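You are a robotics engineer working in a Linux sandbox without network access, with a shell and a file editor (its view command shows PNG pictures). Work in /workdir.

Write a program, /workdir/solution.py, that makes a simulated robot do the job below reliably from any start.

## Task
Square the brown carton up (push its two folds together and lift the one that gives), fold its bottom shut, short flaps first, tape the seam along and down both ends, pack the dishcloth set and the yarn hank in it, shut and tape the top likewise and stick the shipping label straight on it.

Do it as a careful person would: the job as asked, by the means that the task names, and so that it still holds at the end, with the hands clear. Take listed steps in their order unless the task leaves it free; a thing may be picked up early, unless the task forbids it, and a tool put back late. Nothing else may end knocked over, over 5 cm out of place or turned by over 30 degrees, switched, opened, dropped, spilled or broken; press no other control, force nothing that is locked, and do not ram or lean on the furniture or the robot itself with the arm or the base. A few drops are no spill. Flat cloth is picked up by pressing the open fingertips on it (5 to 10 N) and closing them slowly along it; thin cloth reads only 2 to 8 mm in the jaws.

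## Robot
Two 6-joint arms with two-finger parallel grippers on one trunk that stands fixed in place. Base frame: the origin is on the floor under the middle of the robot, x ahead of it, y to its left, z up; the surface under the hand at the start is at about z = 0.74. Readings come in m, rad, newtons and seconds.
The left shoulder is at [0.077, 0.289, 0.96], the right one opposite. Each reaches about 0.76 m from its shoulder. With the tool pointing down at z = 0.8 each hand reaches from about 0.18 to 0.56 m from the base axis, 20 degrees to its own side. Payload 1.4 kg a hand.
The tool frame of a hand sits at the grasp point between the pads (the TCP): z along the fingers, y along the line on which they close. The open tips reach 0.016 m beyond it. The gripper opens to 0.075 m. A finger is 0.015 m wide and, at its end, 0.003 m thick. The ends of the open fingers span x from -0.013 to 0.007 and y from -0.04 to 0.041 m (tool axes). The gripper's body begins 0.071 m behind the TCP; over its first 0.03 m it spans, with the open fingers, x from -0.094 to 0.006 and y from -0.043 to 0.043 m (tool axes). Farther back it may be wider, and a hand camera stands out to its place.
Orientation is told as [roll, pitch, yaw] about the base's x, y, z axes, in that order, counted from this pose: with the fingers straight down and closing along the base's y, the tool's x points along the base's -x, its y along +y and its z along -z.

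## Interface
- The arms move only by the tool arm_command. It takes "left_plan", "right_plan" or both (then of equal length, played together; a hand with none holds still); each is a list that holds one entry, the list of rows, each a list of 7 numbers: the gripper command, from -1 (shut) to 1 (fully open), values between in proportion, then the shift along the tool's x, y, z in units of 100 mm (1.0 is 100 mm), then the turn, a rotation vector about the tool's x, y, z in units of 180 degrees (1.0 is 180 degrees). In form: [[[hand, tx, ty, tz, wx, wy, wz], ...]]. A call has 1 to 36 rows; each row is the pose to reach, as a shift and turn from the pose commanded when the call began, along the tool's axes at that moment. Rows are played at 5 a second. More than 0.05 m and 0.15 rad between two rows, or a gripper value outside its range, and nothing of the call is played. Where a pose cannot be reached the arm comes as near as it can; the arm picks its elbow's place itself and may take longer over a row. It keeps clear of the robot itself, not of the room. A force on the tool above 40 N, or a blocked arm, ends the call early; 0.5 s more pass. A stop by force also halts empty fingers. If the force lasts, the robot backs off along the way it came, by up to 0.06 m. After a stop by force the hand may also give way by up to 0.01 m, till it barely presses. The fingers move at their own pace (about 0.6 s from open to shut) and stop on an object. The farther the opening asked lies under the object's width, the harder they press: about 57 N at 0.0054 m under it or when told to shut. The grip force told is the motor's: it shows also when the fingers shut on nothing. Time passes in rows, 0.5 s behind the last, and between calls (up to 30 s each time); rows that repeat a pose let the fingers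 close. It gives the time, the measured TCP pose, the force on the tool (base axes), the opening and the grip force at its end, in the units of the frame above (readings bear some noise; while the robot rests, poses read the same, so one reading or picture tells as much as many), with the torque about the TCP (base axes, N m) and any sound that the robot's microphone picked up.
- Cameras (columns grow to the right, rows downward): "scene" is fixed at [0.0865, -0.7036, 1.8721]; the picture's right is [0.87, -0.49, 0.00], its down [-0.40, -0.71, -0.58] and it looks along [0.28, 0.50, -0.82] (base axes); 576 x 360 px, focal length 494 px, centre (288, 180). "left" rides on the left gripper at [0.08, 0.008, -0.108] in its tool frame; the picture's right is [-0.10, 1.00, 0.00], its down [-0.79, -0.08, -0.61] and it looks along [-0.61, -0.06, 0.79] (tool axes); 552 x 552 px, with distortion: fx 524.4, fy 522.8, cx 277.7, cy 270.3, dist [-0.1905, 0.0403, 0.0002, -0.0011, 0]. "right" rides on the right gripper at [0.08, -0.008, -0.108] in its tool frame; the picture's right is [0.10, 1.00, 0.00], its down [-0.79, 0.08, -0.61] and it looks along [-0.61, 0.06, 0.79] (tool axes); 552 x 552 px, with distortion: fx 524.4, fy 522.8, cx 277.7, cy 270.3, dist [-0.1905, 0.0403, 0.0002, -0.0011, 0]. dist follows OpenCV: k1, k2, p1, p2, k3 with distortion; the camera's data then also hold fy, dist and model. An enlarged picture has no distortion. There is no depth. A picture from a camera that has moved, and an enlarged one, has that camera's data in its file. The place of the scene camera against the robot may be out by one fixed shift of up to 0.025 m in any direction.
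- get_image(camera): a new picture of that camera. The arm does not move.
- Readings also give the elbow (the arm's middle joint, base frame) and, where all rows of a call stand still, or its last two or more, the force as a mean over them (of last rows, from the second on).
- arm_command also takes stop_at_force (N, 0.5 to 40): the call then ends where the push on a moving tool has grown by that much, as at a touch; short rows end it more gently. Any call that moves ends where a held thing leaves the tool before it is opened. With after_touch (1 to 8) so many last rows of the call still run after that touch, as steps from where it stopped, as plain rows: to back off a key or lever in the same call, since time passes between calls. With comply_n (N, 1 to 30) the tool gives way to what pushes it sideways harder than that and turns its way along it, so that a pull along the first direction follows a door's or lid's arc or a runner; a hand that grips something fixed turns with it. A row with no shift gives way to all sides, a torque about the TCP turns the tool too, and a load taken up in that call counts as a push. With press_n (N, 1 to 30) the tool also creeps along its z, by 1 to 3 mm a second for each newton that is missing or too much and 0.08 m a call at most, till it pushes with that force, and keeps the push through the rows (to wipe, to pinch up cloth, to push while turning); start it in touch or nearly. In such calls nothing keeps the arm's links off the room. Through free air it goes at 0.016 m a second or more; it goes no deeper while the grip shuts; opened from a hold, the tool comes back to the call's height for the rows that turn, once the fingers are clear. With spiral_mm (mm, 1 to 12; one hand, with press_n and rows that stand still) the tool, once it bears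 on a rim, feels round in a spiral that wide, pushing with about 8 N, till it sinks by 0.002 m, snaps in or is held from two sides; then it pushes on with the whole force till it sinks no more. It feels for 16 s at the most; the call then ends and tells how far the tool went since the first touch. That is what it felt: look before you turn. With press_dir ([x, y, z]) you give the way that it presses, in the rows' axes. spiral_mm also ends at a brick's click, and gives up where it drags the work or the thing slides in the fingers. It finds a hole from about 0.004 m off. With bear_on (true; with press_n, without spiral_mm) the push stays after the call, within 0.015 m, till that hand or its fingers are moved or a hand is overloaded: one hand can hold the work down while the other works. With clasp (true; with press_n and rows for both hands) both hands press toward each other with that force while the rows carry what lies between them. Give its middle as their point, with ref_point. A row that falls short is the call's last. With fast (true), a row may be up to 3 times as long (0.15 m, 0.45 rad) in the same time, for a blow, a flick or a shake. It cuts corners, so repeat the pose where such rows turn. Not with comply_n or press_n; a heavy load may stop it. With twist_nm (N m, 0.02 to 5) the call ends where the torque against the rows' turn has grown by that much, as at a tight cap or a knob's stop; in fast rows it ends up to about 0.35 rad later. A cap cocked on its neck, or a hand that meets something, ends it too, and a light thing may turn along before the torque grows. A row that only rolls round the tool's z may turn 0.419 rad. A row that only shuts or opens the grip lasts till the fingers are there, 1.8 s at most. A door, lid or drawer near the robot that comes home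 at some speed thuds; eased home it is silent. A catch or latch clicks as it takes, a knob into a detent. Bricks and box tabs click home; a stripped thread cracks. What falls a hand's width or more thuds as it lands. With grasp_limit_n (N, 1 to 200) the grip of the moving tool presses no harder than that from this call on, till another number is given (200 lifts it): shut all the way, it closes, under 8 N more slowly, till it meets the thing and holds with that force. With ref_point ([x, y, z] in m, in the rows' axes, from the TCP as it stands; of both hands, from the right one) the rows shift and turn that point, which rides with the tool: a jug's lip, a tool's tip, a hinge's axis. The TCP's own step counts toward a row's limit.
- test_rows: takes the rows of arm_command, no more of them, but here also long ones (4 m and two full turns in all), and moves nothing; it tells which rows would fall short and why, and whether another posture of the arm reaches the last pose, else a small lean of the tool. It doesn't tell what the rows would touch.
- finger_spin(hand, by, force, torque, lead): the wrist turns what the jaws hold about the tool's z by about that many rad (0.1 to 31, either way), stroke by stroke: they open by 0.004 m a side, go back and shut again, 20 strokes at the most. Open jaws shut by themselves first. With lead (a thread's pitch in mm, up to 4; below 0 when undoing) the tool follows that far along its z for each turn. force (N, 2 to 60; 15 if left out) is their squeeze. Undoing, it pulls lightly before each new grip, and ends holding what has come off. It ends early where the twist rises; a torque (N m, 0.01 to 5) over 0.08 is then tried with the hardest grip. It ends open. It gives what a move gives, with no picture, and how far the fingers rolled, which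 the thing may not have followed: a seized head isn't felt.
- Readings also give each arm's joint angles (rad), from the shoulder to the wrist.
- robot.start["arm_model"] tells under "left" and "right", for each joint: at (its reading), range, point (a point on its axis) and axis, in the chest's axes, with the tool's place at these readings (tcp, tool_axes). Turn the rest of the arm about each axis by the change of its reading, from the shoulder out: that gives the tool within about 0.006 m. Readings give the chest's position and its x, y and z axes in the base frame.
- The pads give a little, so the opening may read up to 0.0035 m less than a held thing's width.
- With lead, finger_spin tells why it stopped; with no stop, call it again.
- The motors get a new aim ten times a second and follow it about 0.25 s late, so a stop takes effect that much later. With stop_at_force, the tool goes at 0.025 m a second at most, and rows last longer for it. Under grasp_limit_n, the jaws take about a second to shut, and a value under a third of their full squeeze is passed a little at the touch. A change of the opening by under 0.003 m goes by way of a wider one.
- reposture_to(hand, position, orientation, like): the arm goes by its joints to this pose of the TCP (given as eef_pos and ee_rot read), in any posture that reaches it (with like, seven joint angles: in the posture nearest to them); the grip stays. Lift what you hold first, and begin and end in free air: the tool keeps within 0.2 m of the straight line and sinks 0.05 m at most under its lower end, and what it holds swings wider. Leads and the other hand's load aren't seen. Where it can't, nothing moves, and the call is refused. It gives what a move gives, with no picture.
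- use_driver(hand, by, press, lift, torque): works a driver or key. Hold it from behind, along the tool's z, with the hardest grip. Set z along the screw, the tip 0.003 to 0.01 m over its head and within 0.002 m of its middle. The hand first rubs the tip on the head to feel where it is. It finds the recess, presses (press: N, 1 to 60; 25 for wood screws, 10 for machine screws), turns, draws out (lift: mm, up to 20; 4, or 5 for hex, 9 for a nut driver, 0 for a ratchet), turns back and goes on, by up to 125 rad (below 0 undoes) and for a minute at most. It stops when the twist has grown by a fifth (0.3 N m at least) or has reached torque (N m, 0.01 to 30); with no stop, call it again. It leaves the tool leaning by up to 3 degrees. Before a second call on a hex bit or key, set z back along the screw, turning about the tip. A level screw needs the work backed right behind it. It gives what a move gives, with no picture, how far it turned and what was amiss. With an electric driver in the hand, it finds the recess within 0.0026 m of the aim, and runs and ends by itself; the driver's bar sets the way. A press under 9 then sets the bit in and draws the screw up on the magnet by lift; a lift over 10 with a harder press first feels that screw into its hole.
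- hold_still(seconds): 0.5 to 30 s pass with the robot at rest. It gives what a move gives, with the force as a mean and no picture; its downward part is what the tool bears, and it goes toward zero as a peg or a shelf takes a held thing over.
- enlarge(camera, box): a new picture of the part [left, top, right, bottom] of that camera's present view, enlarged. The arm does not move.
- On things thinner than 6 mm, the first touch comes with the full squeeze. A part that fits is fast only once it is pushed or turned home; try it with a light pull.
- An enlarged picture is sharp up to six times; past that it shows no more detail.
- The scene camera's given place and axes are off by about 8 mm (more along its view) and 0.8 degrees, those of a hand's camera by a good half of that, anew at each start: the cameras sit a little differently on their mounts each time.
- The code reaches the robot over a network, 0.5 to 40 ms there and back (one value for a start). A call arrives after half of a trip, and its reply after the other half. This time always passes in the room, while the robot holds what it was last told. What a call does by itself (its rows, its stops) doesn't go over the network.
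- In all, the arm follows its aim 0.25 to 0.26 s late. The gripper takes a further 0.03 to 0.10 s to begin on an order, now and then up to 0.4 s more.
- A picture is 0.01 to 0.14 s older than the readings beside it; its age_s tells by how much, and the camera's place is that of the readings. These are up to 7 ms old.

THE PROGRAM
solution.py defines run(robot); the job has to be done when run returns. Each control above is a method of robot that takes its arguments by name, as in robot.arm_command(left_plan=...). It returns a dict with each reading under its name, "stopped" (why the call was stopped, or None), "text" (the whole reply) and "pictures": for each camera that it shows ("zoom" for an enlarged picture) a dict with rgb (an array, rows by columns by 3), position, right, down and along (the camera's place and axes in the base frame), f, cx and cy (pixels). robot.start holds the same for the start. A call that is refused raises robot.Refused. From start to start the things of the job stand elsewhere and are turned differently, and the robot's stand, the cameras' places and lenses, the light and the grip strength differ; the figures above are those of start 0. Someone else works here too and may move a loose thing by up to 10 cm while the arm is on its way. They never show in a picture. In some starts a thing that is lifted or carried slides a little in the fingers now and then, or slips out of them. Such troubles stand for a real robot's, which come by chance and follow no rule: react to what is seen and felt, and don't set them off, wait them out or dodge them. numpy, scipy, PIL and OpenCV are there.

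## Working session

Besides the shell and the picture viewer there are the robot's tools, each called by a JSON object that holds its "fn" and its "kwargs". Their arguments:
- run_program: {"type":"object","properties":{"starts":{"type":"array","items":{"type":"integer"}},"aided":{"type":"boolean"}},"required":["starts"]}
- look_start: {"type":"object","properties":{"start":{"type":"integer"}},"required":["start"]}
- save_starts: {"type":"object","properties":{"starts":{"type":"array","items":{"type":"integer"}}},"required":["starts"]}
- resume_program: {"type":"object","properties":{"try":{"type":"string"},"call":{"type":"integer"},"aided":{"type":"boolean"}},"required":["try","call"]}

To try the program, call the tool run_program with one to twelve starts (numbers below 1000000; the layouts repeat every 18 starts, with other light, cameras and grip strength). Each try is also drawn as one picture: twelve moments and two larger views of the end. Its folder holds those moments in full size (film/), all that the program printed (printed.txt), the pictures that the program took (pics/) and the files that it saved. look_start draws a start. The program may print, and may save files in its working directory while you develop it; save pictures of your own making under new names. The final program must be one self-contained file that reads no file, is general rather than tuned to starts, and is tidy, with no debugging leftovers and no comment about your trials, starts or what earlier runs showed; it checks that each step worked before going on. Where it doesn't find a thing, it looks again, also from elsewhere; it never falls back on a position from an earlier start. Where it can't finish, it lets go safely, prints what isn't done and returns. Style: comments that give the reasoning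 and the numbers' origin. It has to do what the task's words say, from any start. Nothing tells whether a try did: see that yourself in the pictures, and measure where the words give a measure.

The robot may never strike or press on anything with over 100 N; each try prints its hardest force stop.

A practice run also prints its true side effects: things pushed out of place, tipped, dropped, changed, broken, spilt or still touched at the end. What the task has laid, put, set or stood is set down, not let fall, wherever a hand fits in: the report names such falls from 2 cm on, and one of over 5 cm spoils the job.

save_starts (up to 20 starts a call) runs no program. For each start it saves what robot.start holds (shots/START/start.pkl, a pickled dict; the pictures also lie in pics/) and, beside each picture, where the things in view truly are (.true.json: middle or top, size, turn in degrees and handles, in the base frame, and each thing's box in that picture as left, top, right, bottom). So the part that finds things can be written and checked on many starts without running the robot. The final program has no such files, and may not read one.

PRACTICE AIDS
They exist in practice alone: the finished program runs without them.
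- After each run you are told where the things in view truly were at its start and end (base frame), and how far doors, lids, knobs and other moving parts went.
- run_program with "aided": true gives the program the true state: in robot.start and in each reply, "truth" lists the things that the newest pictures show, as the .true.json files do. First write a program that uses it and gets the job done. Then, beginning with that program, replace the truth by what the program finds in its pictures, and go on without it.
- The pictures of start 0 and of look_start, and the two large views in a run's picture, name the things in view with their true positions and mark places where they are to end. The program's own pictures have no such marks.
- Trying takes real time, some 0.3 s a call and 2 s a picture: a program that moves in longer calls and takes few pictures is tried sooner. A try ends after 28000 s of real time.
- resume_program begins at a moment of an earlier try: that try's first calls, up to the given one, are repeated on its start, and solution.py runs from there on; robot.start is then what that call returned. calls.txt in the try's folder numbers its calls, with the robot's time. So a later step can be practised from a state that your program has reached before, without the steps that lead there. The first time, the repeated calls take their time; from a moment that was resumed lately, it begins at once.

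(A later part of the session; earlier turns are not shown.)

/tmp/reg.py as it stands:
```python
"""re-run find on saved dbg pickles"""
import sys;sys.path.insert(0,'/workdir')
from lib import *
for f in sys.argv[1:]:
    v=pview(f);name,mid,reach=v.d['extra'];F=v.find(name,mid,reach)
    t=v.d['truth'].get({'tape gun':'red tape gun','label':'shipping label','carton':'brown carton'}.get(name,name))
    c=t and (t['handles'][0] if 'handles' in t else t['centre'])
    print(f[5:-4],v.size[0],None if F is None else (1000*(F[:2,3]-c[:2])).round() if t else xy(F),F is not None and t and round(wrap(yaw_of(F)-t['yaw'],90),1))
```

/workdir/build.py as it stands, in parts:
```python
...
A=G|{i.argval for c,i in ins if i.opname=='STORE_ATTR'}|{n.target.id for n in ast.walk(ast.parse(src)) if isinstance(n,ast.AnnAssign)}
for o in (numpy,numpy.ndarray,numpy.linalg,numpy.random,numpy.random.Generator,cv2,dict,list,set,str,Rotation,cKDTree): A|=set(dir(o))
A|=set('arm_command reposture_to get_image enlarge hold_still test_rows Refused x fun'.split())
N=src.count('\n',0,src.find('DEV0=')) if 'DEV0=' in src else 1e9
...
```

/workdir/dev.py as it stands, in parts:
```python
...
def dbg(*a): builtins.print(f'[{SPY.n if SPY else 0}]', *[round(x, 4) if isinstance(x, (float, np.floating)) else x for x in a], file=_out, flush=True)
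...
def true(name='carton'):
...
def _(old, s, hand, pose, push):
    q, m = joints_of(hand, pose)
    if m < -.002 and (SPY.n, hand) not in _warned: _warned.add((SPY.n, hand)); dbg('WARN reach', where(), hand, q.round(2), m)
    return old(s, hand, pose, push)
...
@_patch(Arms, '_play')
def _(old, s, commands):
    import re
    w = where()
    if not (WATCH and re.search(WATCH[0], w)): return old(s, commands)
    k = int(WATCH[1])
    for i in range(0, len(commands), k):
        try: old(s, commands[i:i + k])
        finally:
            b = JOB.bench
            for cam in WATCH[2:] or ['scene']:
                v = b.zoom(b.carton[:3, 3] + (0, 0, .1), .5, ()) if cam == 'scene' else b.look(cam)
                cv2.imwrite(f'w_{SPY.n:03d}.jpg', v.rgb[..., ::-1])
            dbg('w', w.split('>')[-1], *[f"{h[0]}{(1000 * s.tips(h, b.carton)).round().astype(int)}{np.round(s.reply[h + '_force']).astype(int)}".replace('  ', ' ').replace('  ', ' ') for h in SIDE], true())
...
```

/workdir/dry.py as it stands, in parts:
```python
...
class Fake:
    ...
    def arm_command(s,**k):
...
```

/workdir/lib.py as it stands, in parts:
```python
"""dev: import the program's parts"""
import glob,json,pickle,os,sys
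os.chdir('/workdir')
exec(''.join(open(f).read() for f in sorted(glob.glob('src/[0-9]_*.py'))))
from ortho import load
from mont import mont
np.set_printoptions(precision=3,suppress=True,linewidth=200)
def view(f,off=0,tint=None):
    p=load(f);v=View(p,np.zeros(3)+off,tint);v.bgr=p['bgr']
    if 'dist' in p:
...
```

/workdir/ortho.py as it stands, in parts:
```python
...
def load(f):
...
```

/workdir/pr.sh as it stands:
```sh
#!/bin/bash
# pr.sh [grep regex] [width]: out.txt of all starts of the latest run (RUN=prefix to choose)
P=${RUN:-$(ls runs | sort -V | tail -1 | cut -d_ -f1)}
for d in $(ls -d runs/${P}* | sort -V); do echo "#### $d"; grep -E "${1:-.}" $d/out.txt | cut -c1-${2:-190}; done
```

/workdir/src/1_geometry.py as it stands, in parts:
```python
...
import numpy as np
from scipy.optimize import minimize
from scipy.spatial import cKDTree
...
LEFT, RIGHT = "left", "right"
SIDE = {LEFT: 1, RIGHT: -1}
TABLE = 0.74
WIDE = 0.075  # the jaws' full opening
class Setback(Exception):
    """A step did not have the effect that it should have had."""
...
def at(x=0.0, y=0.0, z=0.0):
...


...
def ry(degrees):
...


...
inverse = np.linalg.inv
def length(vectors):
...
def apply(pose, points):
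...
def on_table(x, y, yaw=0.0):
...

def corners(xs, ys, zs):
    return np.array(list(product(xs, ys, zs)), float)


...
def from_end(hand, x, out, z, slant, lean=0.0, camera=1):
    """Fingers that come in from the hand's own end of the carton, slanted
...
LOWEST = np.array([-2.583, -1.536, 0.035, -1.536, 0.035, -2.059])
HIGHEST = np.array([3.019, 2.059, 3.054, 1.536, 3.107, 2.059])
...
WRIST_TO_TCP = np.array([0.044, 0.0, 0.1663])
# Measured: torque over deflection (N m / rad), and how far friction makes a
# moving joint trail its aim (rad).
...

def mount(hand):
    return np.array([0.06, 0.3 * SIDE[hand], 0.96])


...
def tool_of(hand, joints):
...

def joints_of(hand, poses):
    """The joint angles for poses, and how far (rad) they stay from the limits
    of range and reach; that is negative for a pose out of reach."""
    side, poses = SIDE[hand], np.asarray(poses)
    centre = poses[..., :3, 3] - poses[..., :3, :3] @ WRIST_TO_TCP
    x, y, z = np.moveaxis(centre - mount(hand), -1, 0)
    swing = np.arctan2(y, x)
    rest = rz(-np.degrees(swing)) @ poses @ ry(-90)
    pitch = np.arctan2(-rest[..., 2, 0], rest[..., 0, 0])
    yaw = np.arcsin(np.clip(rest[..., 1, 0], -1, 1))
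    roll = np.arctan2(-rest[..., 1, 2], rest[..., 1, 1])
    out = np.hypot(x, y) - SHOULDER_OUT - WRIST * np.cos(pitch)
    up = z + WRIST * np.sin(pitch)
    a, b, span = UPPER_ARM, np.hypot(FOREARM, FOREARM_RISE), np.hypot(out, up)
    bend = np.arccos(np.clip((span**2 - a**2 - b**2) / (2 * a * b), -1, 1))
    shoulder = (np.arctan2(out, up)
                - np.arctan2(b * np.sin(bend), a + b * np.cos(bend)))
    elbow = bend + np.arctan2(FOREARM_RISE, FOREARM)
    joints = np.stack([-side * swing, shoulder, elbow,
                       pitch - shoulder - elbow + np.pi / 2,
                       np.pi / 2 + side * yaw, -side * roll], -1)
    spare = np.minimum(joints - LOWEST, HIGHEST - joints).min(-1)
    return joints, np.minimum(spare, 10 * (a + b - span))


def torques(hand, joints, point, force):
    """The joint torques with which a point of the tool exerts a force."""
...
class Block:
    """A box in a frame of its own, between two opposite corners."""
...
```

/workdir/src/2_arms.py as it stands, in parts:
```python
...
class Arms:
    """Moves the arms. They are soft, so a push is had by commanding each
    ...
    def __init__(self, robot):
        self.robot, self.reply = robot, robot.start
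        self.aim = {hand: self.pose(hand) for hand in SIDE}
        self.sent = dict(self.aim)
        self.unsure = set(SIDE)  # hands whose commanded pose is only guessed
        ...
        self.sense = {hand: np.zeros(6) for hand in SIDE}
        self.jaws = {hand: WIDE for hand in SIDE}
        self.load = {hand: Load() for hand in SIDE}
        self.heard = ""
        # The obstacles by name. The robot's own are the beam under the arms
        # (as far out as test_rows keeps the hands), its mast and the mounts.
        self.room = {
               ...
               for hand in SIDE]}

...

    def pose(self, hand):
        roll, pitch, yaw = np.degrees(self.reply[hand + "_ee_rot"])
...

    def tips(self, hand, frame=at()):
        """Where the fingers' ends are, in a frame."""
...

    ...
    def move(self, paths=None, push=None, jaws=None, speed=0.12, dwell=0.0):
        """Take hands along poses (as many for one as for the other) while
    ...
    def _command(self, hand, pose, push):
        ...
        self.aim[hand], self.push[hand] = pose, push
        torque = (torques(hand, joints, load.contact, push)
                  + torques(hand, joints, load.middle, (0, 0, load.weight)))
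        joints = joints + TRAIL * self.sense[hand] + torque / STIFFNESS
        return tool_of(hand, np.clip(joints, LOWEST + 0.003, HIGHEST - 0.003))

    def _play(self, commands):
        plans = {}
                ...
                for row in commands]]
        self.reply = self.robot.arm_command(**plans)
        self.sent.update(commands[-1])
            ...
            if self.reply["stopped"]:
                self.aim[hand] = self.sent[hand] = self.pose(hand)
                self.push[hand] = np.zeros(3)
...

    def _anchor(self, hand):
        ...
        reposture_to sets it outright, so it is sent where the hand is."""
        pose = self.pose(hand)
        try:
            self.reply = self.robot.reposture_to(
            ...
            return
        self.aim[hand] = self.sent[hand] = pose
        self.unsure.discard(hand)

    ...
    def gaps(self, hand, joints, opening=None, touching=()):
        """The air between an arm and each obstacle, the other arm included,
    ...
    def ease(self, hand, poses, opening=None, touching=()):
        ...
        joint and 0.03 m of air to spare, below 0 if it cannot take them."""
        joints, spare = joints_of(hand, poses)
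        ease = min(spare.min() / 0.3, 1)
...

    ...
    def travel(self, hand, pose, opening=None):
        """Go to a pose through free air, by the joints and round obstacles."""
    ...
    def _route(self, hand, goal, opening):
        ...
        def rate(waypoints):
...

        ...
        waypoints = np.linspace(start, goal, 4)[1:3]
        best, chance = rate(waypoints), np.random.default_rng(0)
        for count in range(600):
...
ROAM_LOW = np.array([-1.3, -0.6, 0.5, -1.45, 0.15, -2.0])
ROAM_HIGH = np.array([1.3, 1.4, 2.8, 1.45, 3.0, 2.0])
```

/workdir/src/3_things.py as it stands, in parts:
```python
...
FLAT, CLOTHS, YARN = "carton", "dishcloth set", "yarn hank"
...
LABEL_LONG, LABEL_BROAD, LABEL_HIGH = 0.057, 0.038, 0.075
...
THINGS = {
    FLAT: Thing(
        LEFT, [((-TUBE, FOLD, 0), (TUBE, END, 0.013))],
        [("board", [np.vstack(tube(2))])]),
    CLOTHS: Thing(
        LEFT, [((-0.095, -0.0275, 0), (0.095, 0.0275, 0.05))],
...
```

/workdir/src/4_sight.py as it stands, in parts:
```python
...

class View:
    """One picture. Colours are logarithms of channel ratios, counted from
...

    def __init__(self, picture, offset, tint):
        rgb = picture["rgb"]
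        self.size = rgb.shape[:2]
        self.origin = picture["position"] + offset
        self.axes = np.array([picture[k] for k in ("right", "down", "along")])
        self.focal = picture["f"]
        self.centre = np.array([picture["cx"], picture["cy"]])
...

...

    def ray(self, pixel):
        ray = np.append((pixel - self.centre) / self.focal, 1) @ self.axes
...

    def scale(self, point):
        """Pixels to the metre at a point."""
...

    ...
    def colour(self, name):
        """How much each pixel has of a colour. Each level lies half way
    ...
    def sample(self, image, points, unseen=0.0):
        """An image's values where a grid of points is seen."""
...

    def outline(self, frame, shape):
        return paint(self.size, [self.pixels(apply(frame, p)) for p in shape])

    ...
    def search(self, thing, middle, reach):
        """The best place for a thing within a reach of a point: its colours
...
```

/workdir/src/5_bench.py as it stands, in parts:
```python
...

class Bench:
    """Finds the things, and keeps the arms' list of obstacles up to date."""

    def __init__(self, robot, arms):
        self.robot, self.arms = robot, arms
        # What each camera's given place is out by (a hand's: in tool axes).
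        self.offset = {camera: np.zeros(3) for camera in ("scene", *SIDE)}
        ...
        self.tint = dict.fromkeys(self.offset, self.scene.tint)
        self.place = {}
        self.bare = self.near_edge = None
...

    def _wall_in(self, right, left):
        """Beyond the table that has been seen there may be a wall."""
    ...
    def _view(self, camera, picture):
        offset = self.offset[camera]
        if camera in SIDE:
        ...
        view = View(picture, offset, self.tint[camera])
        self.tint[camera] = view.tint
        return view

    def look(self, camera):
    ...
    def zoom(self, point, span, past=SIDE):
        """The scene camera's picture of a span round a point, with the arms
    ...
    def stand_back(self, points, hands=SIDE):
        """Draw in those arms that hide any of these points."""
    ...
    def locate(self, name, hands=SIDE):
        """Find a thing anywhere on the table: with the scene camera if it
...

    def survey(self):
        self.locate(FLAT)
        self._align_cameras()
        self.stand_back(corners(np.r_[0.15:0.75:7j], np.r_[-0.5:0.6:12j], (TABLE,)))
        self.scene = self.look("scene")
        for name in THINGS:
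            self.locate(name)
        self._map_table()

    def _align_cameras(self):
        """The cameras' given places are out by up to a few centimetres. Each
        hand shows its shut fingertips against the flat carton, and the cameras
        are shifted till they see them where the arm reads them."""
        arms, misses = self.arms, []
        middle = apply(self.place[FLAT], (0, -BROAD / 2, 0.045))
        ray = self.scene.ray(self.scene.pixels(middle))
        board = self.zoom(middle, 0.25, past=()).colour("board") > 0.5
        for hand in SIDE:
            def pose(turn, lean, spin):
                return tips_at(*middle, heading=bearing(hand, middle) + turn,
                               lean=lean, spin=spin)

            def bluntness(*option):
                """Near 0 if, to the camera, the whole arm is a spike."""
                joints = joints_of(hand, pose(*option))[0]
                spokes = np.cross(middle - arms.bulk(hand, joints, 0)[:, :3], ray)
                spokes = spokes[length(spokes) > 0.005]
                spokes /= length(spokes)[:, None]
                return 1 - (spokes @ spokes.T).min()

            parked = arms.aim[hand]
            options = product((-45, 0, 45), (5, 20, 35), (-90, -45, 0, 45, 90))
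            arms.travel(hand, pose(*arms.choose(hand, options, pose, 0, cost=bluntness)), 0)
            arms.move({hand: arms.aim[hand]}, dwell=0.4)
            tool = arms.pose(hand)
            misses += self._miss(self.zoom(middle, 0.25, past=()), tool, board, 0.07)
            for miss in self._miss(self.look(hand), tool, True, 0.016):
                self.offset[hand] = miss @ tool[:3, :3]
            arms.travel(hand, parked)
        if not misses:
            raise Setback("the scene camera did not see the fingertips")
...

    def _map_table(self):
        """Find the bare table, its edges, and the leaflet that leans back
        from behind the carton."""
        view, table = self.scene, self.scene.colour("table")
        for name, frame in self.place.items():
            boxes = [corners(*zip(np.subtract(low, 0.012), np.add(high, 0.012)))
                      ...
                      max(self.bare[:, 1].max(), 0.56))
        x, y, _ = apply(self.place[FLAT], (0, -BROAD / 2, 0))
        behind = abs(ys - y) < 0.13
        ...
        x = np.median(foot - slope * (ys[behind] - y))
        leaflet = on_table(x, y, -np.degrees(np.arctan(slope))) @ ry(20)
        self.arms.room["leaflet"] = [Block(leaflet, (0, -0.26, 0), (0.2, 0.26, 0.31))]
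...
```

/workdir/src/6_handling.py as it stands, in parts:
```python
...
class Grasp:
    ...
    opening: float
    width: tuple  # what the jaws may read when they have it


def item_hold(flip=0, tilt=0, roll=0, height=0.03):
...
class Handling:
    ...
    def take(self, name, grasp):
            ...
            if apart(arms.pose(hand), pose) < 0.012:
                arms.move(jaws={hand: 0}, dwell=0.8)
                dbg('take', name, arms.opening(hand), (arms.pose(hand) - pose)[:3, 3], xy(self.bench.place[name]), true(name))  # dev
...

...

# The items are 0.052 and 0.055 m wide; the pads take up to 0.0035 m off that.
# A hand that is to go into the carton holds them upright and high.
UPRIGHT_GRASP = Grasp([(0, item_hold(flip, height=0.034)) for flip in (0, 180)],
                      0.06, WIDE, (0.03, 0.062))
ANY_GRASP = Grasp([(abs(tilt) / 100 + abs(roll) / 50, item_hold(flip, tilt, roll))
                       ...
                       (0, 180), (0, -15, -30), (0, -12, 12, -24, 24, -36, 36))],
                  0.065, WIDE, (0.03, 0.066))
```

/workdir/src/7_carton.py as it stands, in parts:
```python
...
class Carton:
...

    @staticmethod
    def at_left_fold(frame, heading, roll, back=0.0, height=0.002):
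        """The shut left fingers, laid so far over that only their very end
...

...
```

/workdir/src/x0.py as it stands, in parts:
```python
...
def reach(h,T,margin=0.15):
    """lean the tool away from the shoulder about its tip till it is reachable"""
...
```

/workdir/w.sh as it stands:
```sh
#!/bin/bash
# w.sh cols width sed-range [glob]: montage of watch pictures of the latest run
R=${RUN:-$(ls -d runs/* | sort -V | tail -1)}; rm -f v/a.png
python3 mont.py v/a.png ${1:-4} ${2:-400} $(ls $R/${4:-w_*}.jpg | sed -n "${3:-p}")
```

View /workdir/v/a.png

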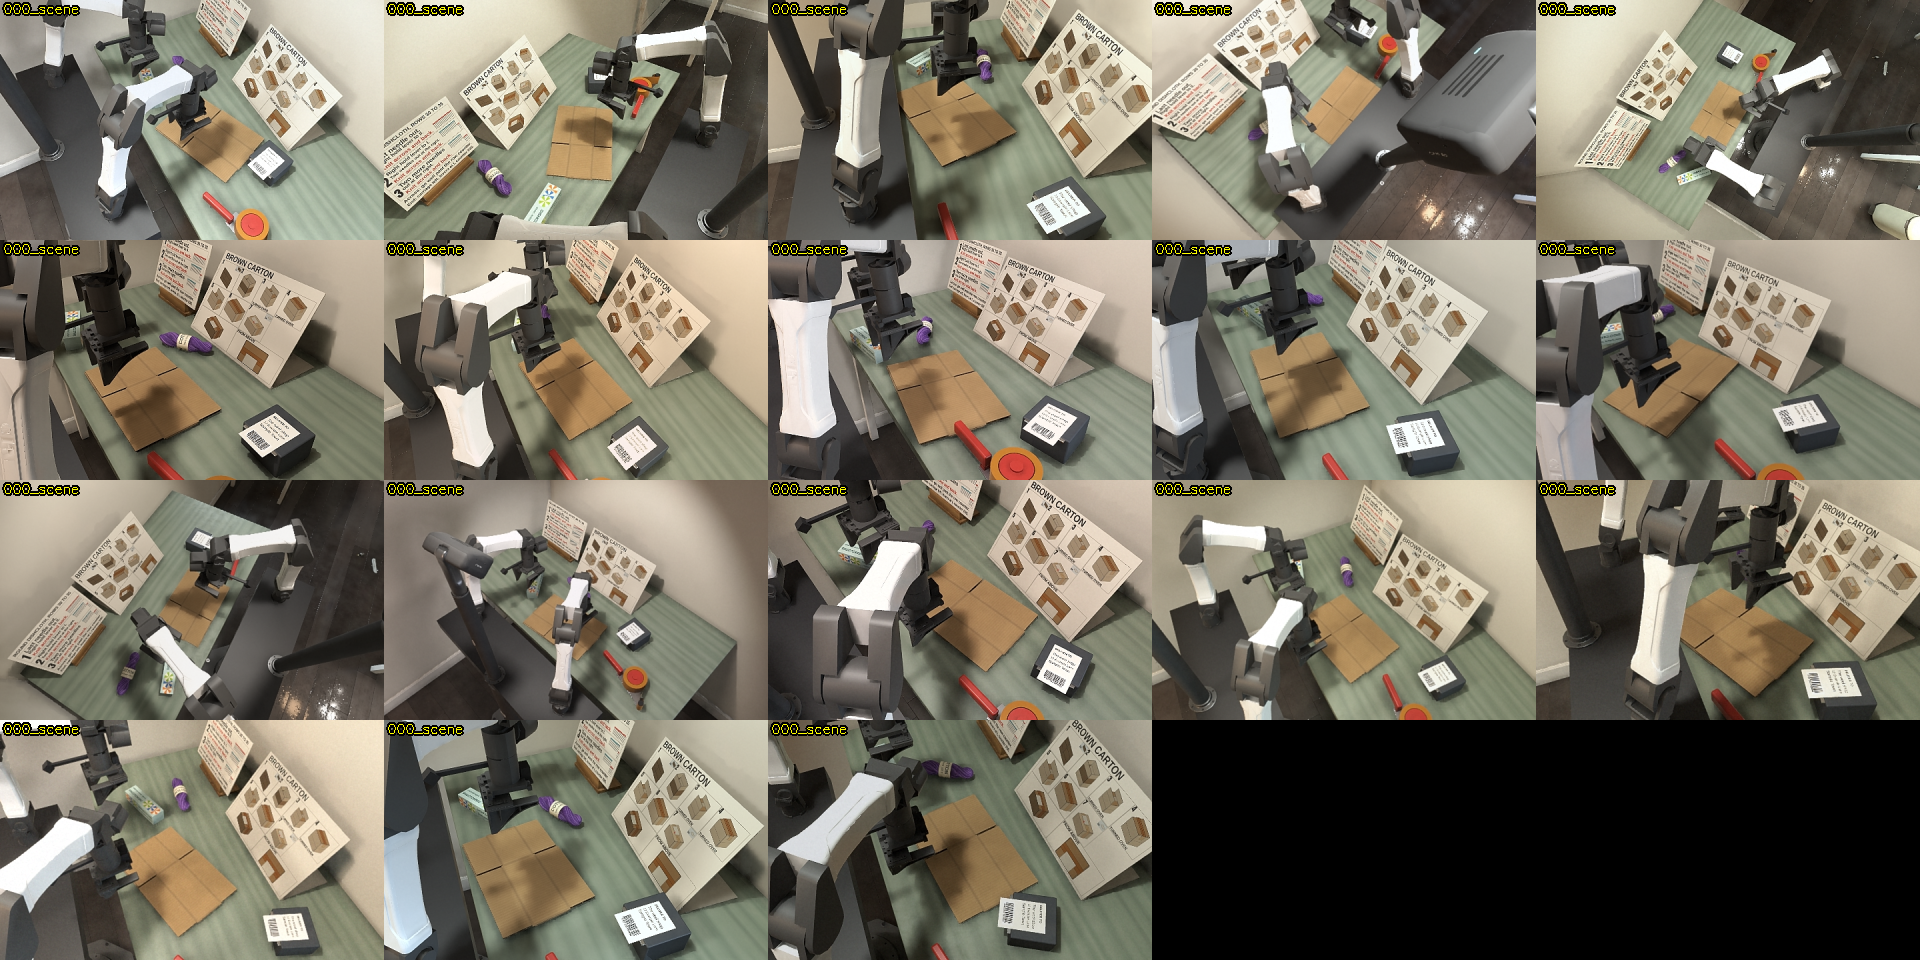

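```bash
cd /workdir
python3 - <<'E'
import re
def sub(p,a,b,c=1):
    s=open(p).read();assert a in s,(p,a);open(p,'w').write(s.replace(a,b,c))
def cut(p,a,b,new):
    s=open(p).read();i=s.index(a);j=s.index(b,i) if b else len(s);open(p,'w').write(s[:i]+new+s[j:])
open('ed.py','w').write('''import glob
def _p(p): return glob.glob(f'/workdir/src/{p}_*.py')[0] if isinstance(p,int) else p
def sub(p,a,b,c=1):
    p=_p(p);s=open(p).read();assert a in s,(p,a);open(p,'w').write(s.replace(a,b,c))
def cut(p,a,b,new):
    p=_p(p);s=open(p).read();i=s.index(a);j=s.index(b,i) if b else len(s);open(p,'w').write(s[:i]+new+s[j:])
def add(p,new): open(_p(p),'a').write(new)
''')
E
python3 - <<'E'
import sys;sys.path.insert(0,'/workdir')
from ed import *
sub(1,'''def corners(xs''','''def nudged(shift, turn):
    """A pose from a shift and a rotation vector (rad)."""
    pose = at(*shift)
    pose[:3, :3] = Rotation.from_rotvec(turn).as_matrix()
    return pose


def corners(xs''')
sub(1,"import minimize","import least_squares, minimize")
cut(1,"# Measured: torque over","\n\ndef mount",'''# Measured: a motor's torque over its deflection (N m / rad), and how far
# friction makes it trail its aim while it moves (rad).
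STIFFNESS = np.array([80.0, 80.0, 80.0, 14.0, 12.0, 10.0])
TRAIL = np.array([0.006, 0.011, 0.010, 0.007, 0.009, 0.009])
# Measured with the cameras: what the readings miss. Behind the motors, the
# joints flex (rad / N m), have play (rad), and sag under a level link (rad).
FLEX = np.array([0.001, 0.001, 0.001, 0.008, 0.008, 0.008])
PLAY = np.array([0.0027, 0.0007, 0.0005, 0.0003, 0.0009, 0.0007])
SAG = np.array([0.008, 0.005, 0.009])
''')
sub(1,"def joints_of(hand, poses):","def joints_of(hand, poses, zero=0.0):")
sub(1,'''out of reach."""''','''out of reach. The limits
    hold both for the joints and for their readings, which are `zero` less."""''')
sub(1,"    spare = np.minimum(joints - LOWEST, HIGHEST - joints).min(-1)","""    spare = np.minimum(joints - LOWEST - np.maximum(zero, 0),
                       HIGHEST + np.minimum(zero, 0) - joints).min(-1)""")
cut(2,"        self.aim = {hand: self.pose","        self.jaws = {",'''        self.zero = {hand: np.zeros(6) for hand in SIDE}  # joints at reading 0
        self.sense = {hand: np.zeros(6) for hand in SIDE}  # their last way
        self.torque = {hand: np.zeros(6) for hand in SIDE}
        self.push = {hand: np.zeros(3) for hand in SIDE}
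        self.aim = {hand: self.pose(hand) for hand in SIDE}
        self.sent = {hand: self.reading(hand) for hand in SIDE}
        self.unsure = set(SIDE)  # hands whose commanded pose is only guessed
''')
sub(2,"    def pose(self, hand):","    def reading(self, hand):")
sub(2,"    def tips(self",'''    def unread(self, hand, joints):
        """How far the joints truly are beyond their readings."""
        sag = np.r_[0, SAG * np.sin(np.cumsum(joints[1:4])), 0, 0]
        return (self.zero[hand] + sag - FLEX * self.torque[hand]
                - PLAY * self.sense[hand])

    def true_joints(self, hand, reading):
        joints = joints_of(hand, reading)[0]
        return joints + self.unread(hand, joints)

    def pose(self, hand):
        return tool_of(hand, self.true_joints(hand, self.reading(hand)))

    def shift_zero(self, hand, change):
        self.aim[hand] = tool_of(hand, self.joints(hand) + change)
        self.zero[hand] = self.zero[hand] + change

    def tips(self''')
cut(2,"        torque = (torques(","        return tool_of(hand, np.clip",'''        self.torque[hand] = (torques(hand, joints, load.contact, push)
                             + torques(hand, joints, load.middle, (0, 0, load.weight)))
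        joints = (joints - self.unread(hand, joints) + TRAIL * self.sense[hand]
                  + self.torque[hand] / STIFFNESS)
''')
sub(2,"self.aim[hand] = self.sent[hand] = self.pose(hand)","self.aim[hand], self.sent[hand] = self.pose(hand), self.reading(hand)")
sub(2,"        pose = self.pose(hand)\n        try:","        pose, reading = self.pose(hand), self.reading(hand)\n        try:")
sub(2,"self.aim[hand] = self.sent[hand] = pose","self.aim[hand], self.sent[hand] = pose, reading")
sub(2,"joints, spare = joints_of(hand, poses)","joints, spare = joints_of(hand, poses, self.zero[hand])")
sub(2,'''    @staticmethod
    def _subdivide''','''    def shut(self, hand, force):
        """Shut a hand on something, pressing no harder than a force."""
        self.jaws[hand] = 0
        self._play([{hand: self.sent[hand]}] * 7, grasp_limit_n=force)

    @staticmethod
    def _subdivide''')
sub(2,"def _play(self, commands):","def _play(self, commands, **options):")
sub(2,"arm_command(**plans)","arm_command(**plans, **options)")
sub('dev.py',"def _(old, s, commands):","def _(old, s, commands, **o):")
sub('dev.py',"if not (WATCH and re.search(WATCH[0], w)): return old(s, commands)","if o or not (WATCH and re.search(WATCH[0], w)): return old(s, commands, **o)")
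sub('dev.py',"q, m = joints_of(hand, pose)\n","q, m = joints_of(hand, pose, s.zero[hand])\n")
sub(4,"class View:",'''def given_pose(picture):
    """The camera's frame (right, down, along) as the picture's data tell it."""
    axes = np.transpose([picture[key] for key in ("right", "down", "along")])
    return nudged(picture["position"], Rotation.from_matrix(axes).as_rotvec())


class View:''')
sub(4,"picture, offset, tint","picture, pose, tint")
cut(4,"        self.origin = picture","        self.focal","        self.pose, self.origin, self.axes = pose, pose[:3, 3], pose[:3, :3].T\n")
cut(4,"    def ray(self","    def scale","")
sub(4,"    def outline(self",'''    def marks(self, sheet):
        """The printed marks on a sheet (a frame's y-z plane): where their rays
        meet it, and what they look like. The sheet is first mapped flat at
        1 mm a pixel, so that they look alike from everywhere."""
        ys, zs = np.arange(-0.28, 0.28, 0.001), np.arange(-0.03, 0.35, 0.001)
        grid = apply(sheet, corners((0,), ys, zs)).reshape(len(ys), len(zs), 3)
        flat = np.uint8(np.clip(160 + 110 * self.sample(self.light, grid), 0, 255))
        found, looks = cv2.SIFT_create(1500).detectAndCompute(flat, None)
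        places = [(0, ys[0] + mark.pt[1] / 1000, zs[0] + mark.pt[0] / 1000)
                  for mark in found]
        return np.reshape(places, (-1, 3)), looks

    def outline(self''')
cut(5,"        # What each camera's given","        self.place = {}",'''        given = {camera: given_pose(picture)
                 for camera, picture in robot.start["pictures"].items()}
        self.mounts = {hand: inverse(arms.reading(hand)) @ given[hand] for hand in SIDE}
        self.mounts["scene"] = given["scene"]
        self.askew = dict.fromkeys(self.mounts, at())  # cameras on their mounts
        self.scene = View(robot.start["pictures"]["scene"], given["scene"], None)
        self.tint = dict.fromkeys(self.mounts, self.scene.tint)
''')
cut(5,"        offset = self.offset[camera]","        self.tint[camera] = view",'''        carrier, mounted = given_pose(picture), self.mounts[camera]
        if camera in SIDE:
            joints = self.arms.true_joints(camera, carrier @ inverse(mounted))
            pose = tool_of(camera, joints) @ mounted @ self.askew[camera]
        else:
            pose = mounted @ self.askew[camera] @ inverse(mounted) @ carrier
        view = View(picture, pose, self.tint[camera])
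''')
cut(5,"    def survey(self","    def _map_table",'''    def survey(self):
        """Find everything roughly, calibrate, and find everything exactly."""
        self.arms.room["not yet seen"] = [Block(at(), (-1, -2, 0), (2, 2, TABLE + LABEL_HIGH))]
        self.locate(FLAT)
        self._map_table()
        self._calibrate()
        for name in THINGS:
            self.locate(name)
        self._map_table()
        del self.arms.room["not yet seen"]

    # ---- calibration

    def _viewpoints(self, hand, point, count=10):
        """Postures, as unlike as can be, in which a hand's camera faces a point."""
        arms = self.arms
        joints = arms.chance.uniform(ROAM_LOW, ROAM_HIGH, (60000, 6))
        cameras = tool_of(hand, joints) @ self.mounts[hand]
        rays = point - cameras[:, :3, 3]
        far = length(rays)
        joints = joints[((rays * cameras[:, :3, 2]).sum(1) > 0.96 * far) & (far < 0.55)
                        & (rays[:, 0] > 0.7 * far) & (cameras[:, 2, 3] < TABLE + 0.35)]
        joints = joints[arms.gaps(hand, joints, WIDE).min(1) > 0.045]
        chosen = [arms.joints(hand)]
        for _ in range(count):
            unlike = length((joints[:, None] - chosen) / joints.std(0)).min(1)
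            chosen.append(joints[unlike.argmax()])
        return tool_of(hand, np.array(sorted(chosen[1:], key=lambda q: q[5])))

    def _calibrate(self):
        """Each joint reads up to 4 degrees wrong and each camera sits askew,
        which adds up to 0.03 m at the fingers. So all cameras look at the
        leaflet's print, and those errors are chosen so that the rays toward
        each printed mark meet."""
        arms, sheet = self.arms, self.arms.room["leaflet"][0].frame
        middle = apply(sheet, (0, 0, 0.14))
        self.stand_back(apply(sheet, corners((0,), np.r_[-0.2:0.2:5j], np.r_[0:0.3:4j])))
        view = self.zoom(middle, 0.45)
        places, looks = view.marks(sheet)
        sights = [("scene", view.pose, np.arange(len(places)), places)]
        for hand in SIDE:
            parked = arms.aim[hand]
            for pose in self._viewpoints(hand, middle):
                arms.travel(hand, pose, WIDE)
                arms.move({hand: pose})  # lets the arm come to rest
                view = self.look(hand)
                sights.append((hand, view.pose, *same_marks(places, looks, *view.marks(sheet))))
            arms.travel(hand, parked)
        pickle.dump((sights, sheet, self.mounts), open('cal.pkl', 'wb')); dbg('marks', [len(s[2]) for s in sights])  # dev
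        sights = [(camera, pose, marks, apply(inverse(pose) @ sheet, places))
                  for camera, pose, marks, places in sights if len(marks)]
        if any(sum(sight[0] == hand for sight in sights) < 6 for hand in SIDE):
            raise Setback("the hands' cameras did not see the leaflet")
        zero, askew = calibration(
            sights, {hand: self.mounts[hand] @ self.askew[hand] for hand in SIDE})
        for hand in SIDE:
            arms.shift_zero(hand, zero[hand])
            self.askew[hand] = self.askew[hand] @ askew[hand]
        zoomed = inverse(self.mounts["scene"] @ self.askew["scene"]) @ sights[0][1]
        self.askew["scene"] = self.askew["scene"] @ zoomed @ askew["scene"] @ inverse(zoomed)
        dbg('cal', *[(1000 * z).round() for z in zero.values()], *[(1000 * a[:3, 3]).round() for a in askew.values()])  # dev

    # ---- the table

''')
sub(5,'''        view, table = self.scene, self.scene.colour("table")
''','''        self.stand_back(corners(np.r_[0.15:0.75:7j], np.r_[-0.5:0.6:12j], (TABLE,)))
        view = self.scene = self.look("scene")
        table = view.colour("table")
''')
sub(5,"class Bench:",'''def same_marks(places, looks, other_places, other_looks):
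    """Which marks of one picture show in another, and their places there."""
    if min(len(places), len(other_places)) > 20:
        pairs = np.array([(best.queryIdx, best.trainIdx) for best, second
                          in cv2.BFMatcher().knnMatch(looks, other_looks, 2)
                          if best.distance < 0.75 * second.distance])
        if len(pairs) > 20:
            marks, found = pairs[:, 0], other_places[pairs[:, 1]]
            agree = cv2.findHomography(places[marks, 1:], found[:, 1:], cv2.RANSAC,
                                       0.0015)[1].ravel() > 0
            if agree.sum() > 20:
                return marks[agree], found[agree]
    return (), ()


def calibration(sights, mounts):
    """The joints' zeros and the cameras' nudges with which the rays meet best.
    A sight is a camera, its pose as believed, the numbers of the marks seen,
    and the rays toward them in its axes; the first is the scene camera's."""
    cameras, poses, marks, rays = zip(*sights)
    shot = np.repeat(np.arange(len(sights)), list(map(len, marks)))
    cameras, poses = np.array(cameras), np.array(poses)
    marks, rays = np.concatenate(marks), np.vstack(rays)
    shared = np.bincount(marks)[marks] > 3
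    shot, rays = shot[shared], (rays / length(rays)[:, None])[shared, :, None]
    marks = np.unique(marks[shared], return_inverse=True)[1]
    by_mark = np.eye(marks.max() + 1)[marks].T
    joints = {hand: joints_of(hand, poses[cameras == hand] @ inverse(mounts[hand]))[0]
              for hand in SIDE}

    def unpack(x):
        """The unknowns count in their usual sizes (m and rad)."""
        x = x.reshape(-1, 6)
        askew = [nudged(*six.reshape(2, 3) * [[shift], [0.012]])
                 for six, shift in zip(x[2:5], (0.004, 0.004, 0.02))]
        return (dict(zip(SIDE, x[:2] * (0.02, 0.01, 0.015, 0.04, 0.04, 0.02))),
                dict(zip((*SIDE, "scene"), askew)), 0.0015 * x[4:])

    def misses(x):
        (zero, askew, jitter), true = unpack(x), poses.copy()
        true[0] = poses[0] @ askew["scene"]
        for hand in SIDE:
            tools = tool_of(hand, joints[hand] + zero[hand] + jitter[cameras == hand])
            true[cameras == hand] = tools @ mounts[hand] @ askew[hand]
        ways, origins = true[shot, :3, :3] @ rays, true[shot, :3, 3:]
        across = np.eye(3) - ways * ways.transpose(0, 2, 1)
        meetings = np.linalg.solve(np.tensordot(by_mark, across, 1),
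                                   np.tensordot(by_mark, across @ origins, 1))
        return np.append(across @ (meetings[marks] - origins) / 0.0005, x)

    start = np.zeros(6 * (4 + len(sights)))
    return unpack(least_squares(misses, start, max_nfev=8, method="trf", x_scale=10).x)[:2]


class Bench:''')
sub(2,'        self.heard = ""\n','        self.heard = ""\n        self.chance = np.random.default_rng(0)\n')
sub(2,"best, chance = rate(waypoints), np.random.default_rng(0)","best, chance = rate(waypoints), self.chance")
sub(6,"arms.move(jaws={hand: 0}, dwell=0.8)","arms.shut(hand, grasp.force)")
sub(6,"when they have it\n","when they have it\n    force: float\n")
sub(6,"(0.03, 0.062))","(0.03, 0.062), ITEM_GRIP)");sub(6,"(0.03, 0.066))","(0.03, 0.066), ITEM_GRIP)")
sub(6,"# The items are 0.052","ITEM_GRIP = 12  # the full grip would crush the dishcloth box\n# The items are 0.052")
E
cat > /tmp/t4.py <<'E'
from fitm import *
import time
for name,sc,sheet in(('046_start0','042_start0/dbg_019_find_cart',on_table(.756,-.137,-2.9)@ry(20)),('045_start13','042_start13/dbg_020_find_cart',on_table(.777,.066,11.3)@ry(20))):
    D=pickle.load(open(f'runs/{name}/cal.pkl','rb'));p=pickle.load(open(f'runs/{sc}.pkl','rb'))['args'][0];v=View(p,given_pose(p),None);pl,lk=v.marks(sheet)
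    S0=('scene',v.pose,np.arange(len(pl)),apply(inverse(v.pose)@sheet,pl));S={h:[] for h in SIDE};M={}
    class R: start=D[0][2]
    a=Arms(R)
    for h,p,r,se in D:
        a.reply=r;a.sense[h]=se;M.setdefault(h,inverse(a.reading(h))@given_pose(p));P=tool_of(h,a.true_joints(h,given_pose(p)@inverse(M[h])))@M[h]
        m,q=same_marks(pl,lk,*View(p,P,v.tint).marks(sheet))
        if len(m):S[h].append((h,P,m,apply(inverse(P)@sheet,q)))
    print(len(pl),[[len(s[2]) for s in S[h]] for h in SIDE])
    t=time.time();Z,A=calibration([S0]+S[LEFT]+S[RIGHT],M);print(time.time()-t,[(1000*z).round() for z in Z.values()],[(1000*a[:3,3]).round() for a in A.values()])
    Q={h:joints_of(h,[on_table(.42,0)@from_end(h,0,.1,z,s,l,c) for z,s,l,c in product((0,.15),(0,50),(0,50),(1,))])[0] for h in SIDE}
    for k in range(3):
        t=time.process_time();z,b=calibration([S0]+S[LEFT][k::3]+S[RIGHT][k::3],M);pt=apply(inverse(v.pose@A['scene']),(.42,0,.8))
        print(round(time.process_time()-t),*[abs(1000*(tool_of(h,Q[h]+z[h])-tool_of(h,Q[h]+Z[h]))[:,:3,3]).max(0).round(1) for h in SIDE],(1000*(apply(v.pose@b['scene'],pt)-(.42,0,.8))).round(1))
    X=pickle.load(open(f'/tmp/sfm_{name}.pkl','rb'))[4];L=apply(inverse(sheet),X);L=L[(abs(L[:,1])<.17)&(L[:,2]>.03)&(abs(L[:,0])<.1)];c=np.linalg.lstsq(np.c_[L[:,1:],np.ones(len(L))],L[:,0],rcond=None)[0];print('plane',np.degrees(c[:2]),c[2])
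E
cd /tmp && python3 t4.py
```

```text
183 [[46, 40, 24, 25, 23, 34, 27, 26, 40, 28, 36, 21, 31, 28, 25, 22, 34, 35, 39, 23, 25, 21, 21], [26, 41, 51, 46, 35, 25, 29, 34, 24, 40, 29, 55, 49, 35, 47, 37]]
3.4480488300323486 [array([-33.,   8.,  20.,  42., -73.,   8.]), array([ 10.,  18.,  21.,   2., -32., -14.])] [array([ 3., -1.,  5.]), array([2., 1., 4.]), array([31., 10., 13.])]
1 [3.2 4.6 3.9] [8.2 5.  9. ] [ 1.5 -7.   9.5]
1 [2.3 3.  2.6] [3.4 4.3 3.8] [ -1.3 -11.   10. ]
1 [4.4 2.1 2.4] [8.7 3.4 4.7] [-7.1  1.6 -4.4]
plane [-1.448  9.149] -0.024895506010307242
151 [[23, 24, 27, 22, 24], [22, 22, 21, 21]]
0.3421196937561035 [array([ 10.,   0.,   3., -75., -53.,   8.]), array([ -8.,   9.,   1.,  -1.,  38., -27.])] [array([-2.,  5., -1.]), array([ 2., -4.,  4.]), array([-4., 16., 20.])]
0 [5.6 2.7 5. ] [2.5 1.6 2.9] [-0.8 -7.   4. ]
0 [8.9 7.1 5.6] [5.1 9.7 9.4] [  9.5 -11.4  10. ]Traceback (most recent call last):
  File "/tmp/t4.py", line 16, in <module>
    t=time.process_time();z,b=calibration([S0]+S[LEFT][k::3]+S[RIGHT][k::3],M);pt=apply(inverse(v.pose@A['scene']),(.42,0,.8))
                              ~~~~~~~~~~~^^^^^^^^^^^^^^^^^^^^^^^^^^^^^^^^^^^^^
  File "<string>", line 886, in calibration
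    return umr_maximum(a, axis, None, out, keepdims, initial, where)
ValueError: zero-size array to reduction operation maximum which has no identity
```

```bash
cd /workdir && python3 - <<'E'
from ed import *
cut(5,"        view = self.zoom(middle, 0.45)","        for hand in SIDE:\n            parked",'''        quarters = apply(sheet, corners((0,), (-0.1, 0.1), (0.07, 0.21)))
        places, looks = map(np.vstack, zip(*[self.zoom(quarter, 0.22).marks(sheet)
                                             for quarter in quarters]))
        sights = [("scene", self.scene.pose, np.arange(len(places)), places)]
''')
cut(5,"            self.askew[hand] = self.askew[hand] @","        dbg('cal'",'''        self.askew = {camera: self.askew[camera] @ askew[camera] for camera in askew}
''')
sub(5,"@ ry(20)","@ ry(29)")
sub(4,"return np.reshape(places, (-1, 3)), looks","return np.reshape(places, (-1, 3)), looks if found else np.zeros((0, 128), np.float32)")
E
python3 build.py 0
```

```text
UNKNOWN detectAndCompute marks 732
UNKNOWN pt marks 733
UNKNOWN pt marks 733
UNKNOWN knnMatch same_marks 864
UNKNOWN queryIdx same_marks 863
UNKNOWN trainIdx same_marks 863
```

{"fn": "run_program", "kwargs": {"starts": [0,13,4], "aided": true}}

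```text
start 0: the program ran to its end; ended at 10 s after 7 calls; force stops 0; side effects: none; picture: runs/047_start0/film.png
truly, at the start (base frame, m): brown carton middle [0.488, -0.075, 0.742], turned -70.0 degrees; dishcloth set middle [0.402, 0.171, 0.765], turned -100.0 degrees; brown carton inside top [0.446, -0.09, 0.818], turned -70.0 degrees; yarn hank middle [0.6, 0.201, 0.766], turned -78.0 degrees; shipping label middle [0.603, -0.386, 0.815], turned -78.0 degrees; brown carton front bottom flap middle [0.404, -0.104, 0.742], turned to 0.0 degrees (shut 90.0, open 0.0); brown carton back bottom flap middle [0.454, -0.246, 0.751], turned to 0.0 degrees (shut 90.0, open 0.0); brown carton left bottom flap middle [0.396, -0.07, 0.748], turned to 0.0 degrees (shut 90.0, open 0.0); brown carton back wall middle [0.538, -0.216, 0.751], turned to 178.0 degrees (shut 90.0, open 0.0); brown carton left wall middle [0.476, -0.042, 0.748], turned to 2.0 degrees (shut 90.0, open 0.0); brown carton front top flap middle [0.571, -0.045, 0.742], turned to 0.0 degrees (shut 90.0, open 0.0); brown carton left top flap middle [0.556, -0.013, 0.748], turned to 0.0 degrees (shut 90.0, open 0.0); brown carton back top flap middle [0.622, -0.186, 0.751], turned to 0.0 degrees (shut 90.0, open 0.0); label feeder middle [0.629, -0.38, 0.777], turned -78.0 degrees; red tape gun middle [0.419, -0.508, 0.769], turned -74.0 degrees
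truly, at the end (base frame, m): brown carton middle [0.488, -0.075, 0.742], turned -70.0 degrees; dishcloth set middle [0.402, 0.171, 0.765], turned -100.0 degrees; brown carton inside top [0.446, -0.09, 0.818], turned -70.0 degrees; yarn hank middle [0.6, 0.201, 0.766], turned -78.0 degrees; shipping label middle [0.603, -0.386, 0.815], turned -78.0 degrees; red tape gun middle [0.419, -0.508, 0.769], turned -74.0 degrees
truly, parts that move: brown carton front bottom flap turns from 90 (shut) to 0 (open) degrees: 0 at the start, 0 to 0 on the way, 0 at the end; brown carton back bottom flap turns from 90 (shut) to 0 (open) degrees: 0 at the start, 0 to 0 on the way, 0 at the end; brown carton left bottom flap turns from 90 (shut) to 0 (open) degrees: 0 at the start, 0 to 0 on the way, 0 at the end; brown carton back wall turns from 90 (shut) to 0 (open) degrees: 178 at the start, 178 to 178 on the way, 178 at the end; brown carton left wall turns from 90 (shut) to 0 (open) degrees: 2 at the start, 2 to 2 on the way, 2 at the end; brown carton front top flap turns from 90 (shut) to 0 (open) degrees: 0 at the start, 0 to 0 on the way, 0 at the end; brown carton left top flap turns from 90 (shut) to 0 (open) degrees: 0 at the start, 0 to 0 on the way, 0 at the end; brown carton back top flap turns from 90 (shut) to 0 (open) degrees: 0 at the start, 0 to 0 on the way, 0 at the end

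start 13: the program ran to its end; ended at 10 s after 6 calls; force stops 0; side effects: none; picture: runs/047_start13/film.png
truly, at the start (base frame, m): brown carton middle [0.51, 0.138, 0.742], turned -80.0 degrees; dishcloth set middle [0.47, 0.448, 0.765], turned -109.0 degrees; brown carton inside top [0.466, 0.13, 0.818], turned -80.0 degrees; yarn hank middle [0.689, 0.369, 0.766], turned -112.0 degrees; shipping label middle [0.699, -0.285, 0.815], turned -94.0 degrees; brown carton left bottom flap middle [0.42, 0.158, 0.748], turned to 0.0 degrees (shut 90.0, open 0.0); brown carton front bottom flap middle [0.423, 0.123, 0.742], turned to 0.0 degrees (shut 90.0, open 0.0); brown carton back bottom flap middle [0.449, -0.025, 0.751], turned to 0.0 degrees (shut 90.0, open 0.0); brown carton right bottom flap middle [0.458, -0.059, 0.744], turned to -0.0 degrees (shut 90.0, open 0.0); brown carton left wall middle [0.504, 0.173, 0.748], turned to 2.0 degrees (shut 90.0, open 0.0); brown carton back wall middle [0.536, -0.009, 0.751], turned to 178.0 degrees (shut 90.0, open 0.0); brown carton left top flap middle [0.588, 0.187, 0.748], turned to 0.0 degrees (shut 90.0, open 0.0); brown carton front top flap middle [0.598, 0.154, 0.742], turned to 0.0 degrees (shut 90.0, open 0.0); brown carton back top flap middle [0.624, 0.006, 0.751], turned to 0.0 degrees (shut 90.0, open 0.0)
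truly, at the end (base frame, m): brown carton middle [0.51, 0.138, 0.742], turned -80.0 degrees; dishcloth set middle [0.47, 0.448, 0.765], turned -109.0 degrees; brown carton inside top [0.466, 0.13, 0.818], turned -80.0 degrees; yarn hank middle [0.689, 0.369, 0.766], turned -112.0 degrees; shipping label middle [0.699, -0.285, 0.815], turned -94.0 degrees; brown carton left bottom flap middle [0.42, 0.158, 0.748], turned to 0.0 degrees (shut 90.0, open 0.0); brown carton left wall middle [0.504, 0.173, 0.748], turned to 2.0 degrees (shut 90.0, open 0.0); brown carton front bottom flap middle [0.423, 0.123, 0.742], turned to 0.0 degrees (shut 90.0, open 0.0); brown carton left top flap middle [0.588, 0.187, 0.748], turned to 0.0 degrees (shut 90.0, open 0.0)
truly, parts that move: brown carton left bottom flap turns from 90 (shut) to 0 (open) degrees: 0 at the start, 0 to 0 on the way, 0 at the end; brown carton front bottom flap turns from 90 (shut) to 0 (open) degrees: 0 at the start, 0 to 0 on the way, 0 at the end; brown carton back bottom flap turns from 90 (shut) to 0 (open) degrees: 0 at the start, 0 to 0 on the way, 0 at the end; brown carton right bottom flap turns from 90 (shut) to 0 (open) degrees: -0 at the start, -0 to -0 on the way, -0 at the end; brown carton left wall turns from 90 (shut) to 0 (open) degrees: 2 at the start, 2 to 2 on the way, 2 at the end; brown carton back wall turns from 90 (shut) to 0 (open) degrees: 178 at the start, 178 to 178 on the way, 178 at the end; brown carton left top flap turns from 90 (shut) to 0 (open) degrees: 0 at the start, 0 to 0 on the way, 0 at the end; brown carton front top flap turns from 90 (shut) to 0 (open) degrees: 0 at the start, 0 to 0 on the way, 0 at the end

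start 4: the program ran to its end; ended at 11 s after 8 calls; force stops 0; side effects: none; picture: runs/047_start4/film.png
truly, at the start (base frame, m): brown carton middle [0.463, 0.165, 0.742], turned -90.0 degrees; dishcloth set middle [0.412, 0.483, 0.765], turned -130.0 degrees; brown carton inside top [0.418, 0.165, 0.818], turned -90.0 degrees; yarn hank middle [0.565, 0.487, 0.766], turned -111.0 degrees; shipping label middle [0.588, -0.26, 0.815], turned -90.0 degrees; brown carton back bottom flap middle [0.374, 0.015, 0.751], turned to 0.0 degrees (shut 90.0, open 0.0); brown carton left bottom flap middle [0.378, 0.2, 0.748], turned to 0.0 degrees (shut 90.0, open 0.0); brown carton front bottom flap middle [0.374, 0.165, 0.742], turned to 0.0 degrees (shut 90.0, open 0.0); brown carton left wall middle [0.463, 0.2, 0.748], turned to 2.0 degrees (shut 90.0, open 0.0); brown carton back wall middle [0.463, 0.015, 0.751], turned to 178.0 degrees (shut 90.0, open 0.0); brown carton left top flap middle [0.548, 0.2, 0.748], turned to 0.0 degrees (shut 90.0, open 0.0); brown carton front top flap middle [0.552, 0.165, 0.742], turned to 0.0 degrees (shut 90.0, open 0.0); brown carton back top flap middle [0.552, 0.015, 0.751], turned to 0.0 degrees (shut 90.0, open 0.0); red tape gun middle [0.397, -0.284, 0.769], turned -80.0 degrees
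truly, at the end (base frame, m): brown carton middle [0.463, 0.165, 0.742], turned -90.0 degrees; dishcloth set middle [0.412, 0.483, 0.765], turned -130.0 degrees; brown carton inside top [0.418, 0.165, 0.818], turned -90.0 degrees; yarn hank middle [0.565, 0.487, 0.766], turned -111.0 degrees; shipping label middle [0.588, -0.26, 0.815], turned -90.0 degrees; red tape gun middle [0.397, -0.284, 0.769], turned -80.0 degrees; label feeder middle [0.614, -0.26, 0.777], turned -90.0 degrees
truly, parts that move: brown carton back bottom flap turns from 90 (shut) to 0 (open) degrees: 0 at the start, 0 to 0 on the way, 0 at the end; brown carton left bottom flap turns from 90 (shut) to 0 (open) degrees: 0 at the start, 0 to 0 on the way, 0 at the end; brown carton front bottom flap turns from 90 (shut) to 0 (open) degrees: 0 at the start, 0 to 0 on the way, 0 at the end; brown carton left wall turns from 90 (shut) to 0 (open) degrees: 2 at the start, 2 to 2 on the way, 2 at the end; brown carton back wall turns from 90 (shut) to 0 (open) degrees: 178 at the start, 178 to 178 on the way, 178 at the end; brown carton left top flap turns from 90 (shut) to 0 (open) degrees: 0 at the start, 0 to 0 on the way, 0 at the end; brown carton front top flap turns from 90 (shut) to 0 (open) degrees: 0 at the start, 0 to 0 on the way, 0 at the end; brown carton back top flap turns from 90 (shut) to 0 (open) degrees: 0 at the start, 0 to 0 on the way, 0 at the end
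```

```bash
cd /workdir && ./pr.sh . 150
```

```text
#### runs/047_start0
[0] == STEP 0 finding the things t 0.0 cpu 0
[5] find carton scene (0.478, -0.028, 19.9) T fw[.488,-0.075,.742]-70 t0 wall 2 b[0,-,0,-] t[0,-,0,-]
[7] == FAILED KeyError('tape gun') T fw[.488,-0.075,.742]-70 t0 wall - b[-,-,-,-] t[-,-,-,-] Traceback (most recent call last):
  File "solution.py", line 1692, in run
    step()
    ~~~~^^
  File "solution.py", line 1070, in survey
    self._map_table()
    ~~~~~~~~~~~~~~~^^
  File "solution.py", line 1146, in _map_table
    self._wall_in(min(self.bare[:, 1].min(), self.place[GUN][1, 3] - 0.35),
                                             ~~~~~~~~~~^^^^^
KeyError: 'tape gun'
#### runs/047_start4
[0] == STEP 0 finding the things t 0.0 cpu 0
[5] find carton scene (0.47, 0.172, -0.9) T fw[.463,.165,.742]-90 t0 wall 2 b[0,-,0,0] t[0,-,0,0]
[8] == FAILED KeyError('tape gun') T fw[.463,.165,.742]-90 t0 wall - b[-,-,-,-] t[-,-,-,-] Traceback (most recent call last):
  File "solution.py", line 1692, in run
    step()
    ~~~~^^
  File "solution.py", line 1070, in survey
    self._map_table()
    ~~~~~~~~~~~~~~~^^
  File "solution.py", line 1146, in _map_table
    self._wall_in(min(self.bare[:, 1].min(), self.place[GUN][1, 3] - 0.35),
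                                             ~~~~~~~~~~^^^^^
KeyError: 'tape gun'
#### runs/047_start13
[0] == STEP 0 finding the things t 0.0 cpu 0
[3] find carton scene (0.501, 0.117, 12.0) T fw[.51,.138,.742]-80 t0 wall 2 b[0,0,0,0] t[0,-,0,0]
[6] == FAILED KeyError('tape gun') T fw[.51,.138,.742]-80 t0 wall 2 b[0,-,0,-] t[0,-,-,-] Traceback (most recent call last):
  File "solution.py", line 1692, in run
    step()
    ~~~~^^
  File "solution.py", line 1070, in survey
    self._map_table()
    ~~~~~~~~~~~~~~~^^
  File "solution.py", line 1146, in _map_table
    self._wall_in(min(self.bare[:, 1].min(), self.place[GUN][1, 3] - 0.35),
                                             ~~~~~~~~~~^^^^^
KeyError: 'tape gun'
```

```bash
cd /workdir && python3 - <<'E'
from ed import *
cut(5,"        self._wall_in(min(self.bare","        x, y, _ = apply(self.place[FLAT]","        self._wall_in(min(self.bare[:, 1].min(), -0.72), max(self.bare[:, 1].max(), 0.56))\n")
sub('build.py',"Refused x fun","Refused x fun detectAndCompute pt knnMatch queryIdx trainIdx dump")
E
python3 build.py 0
```

```text
(no output)
```

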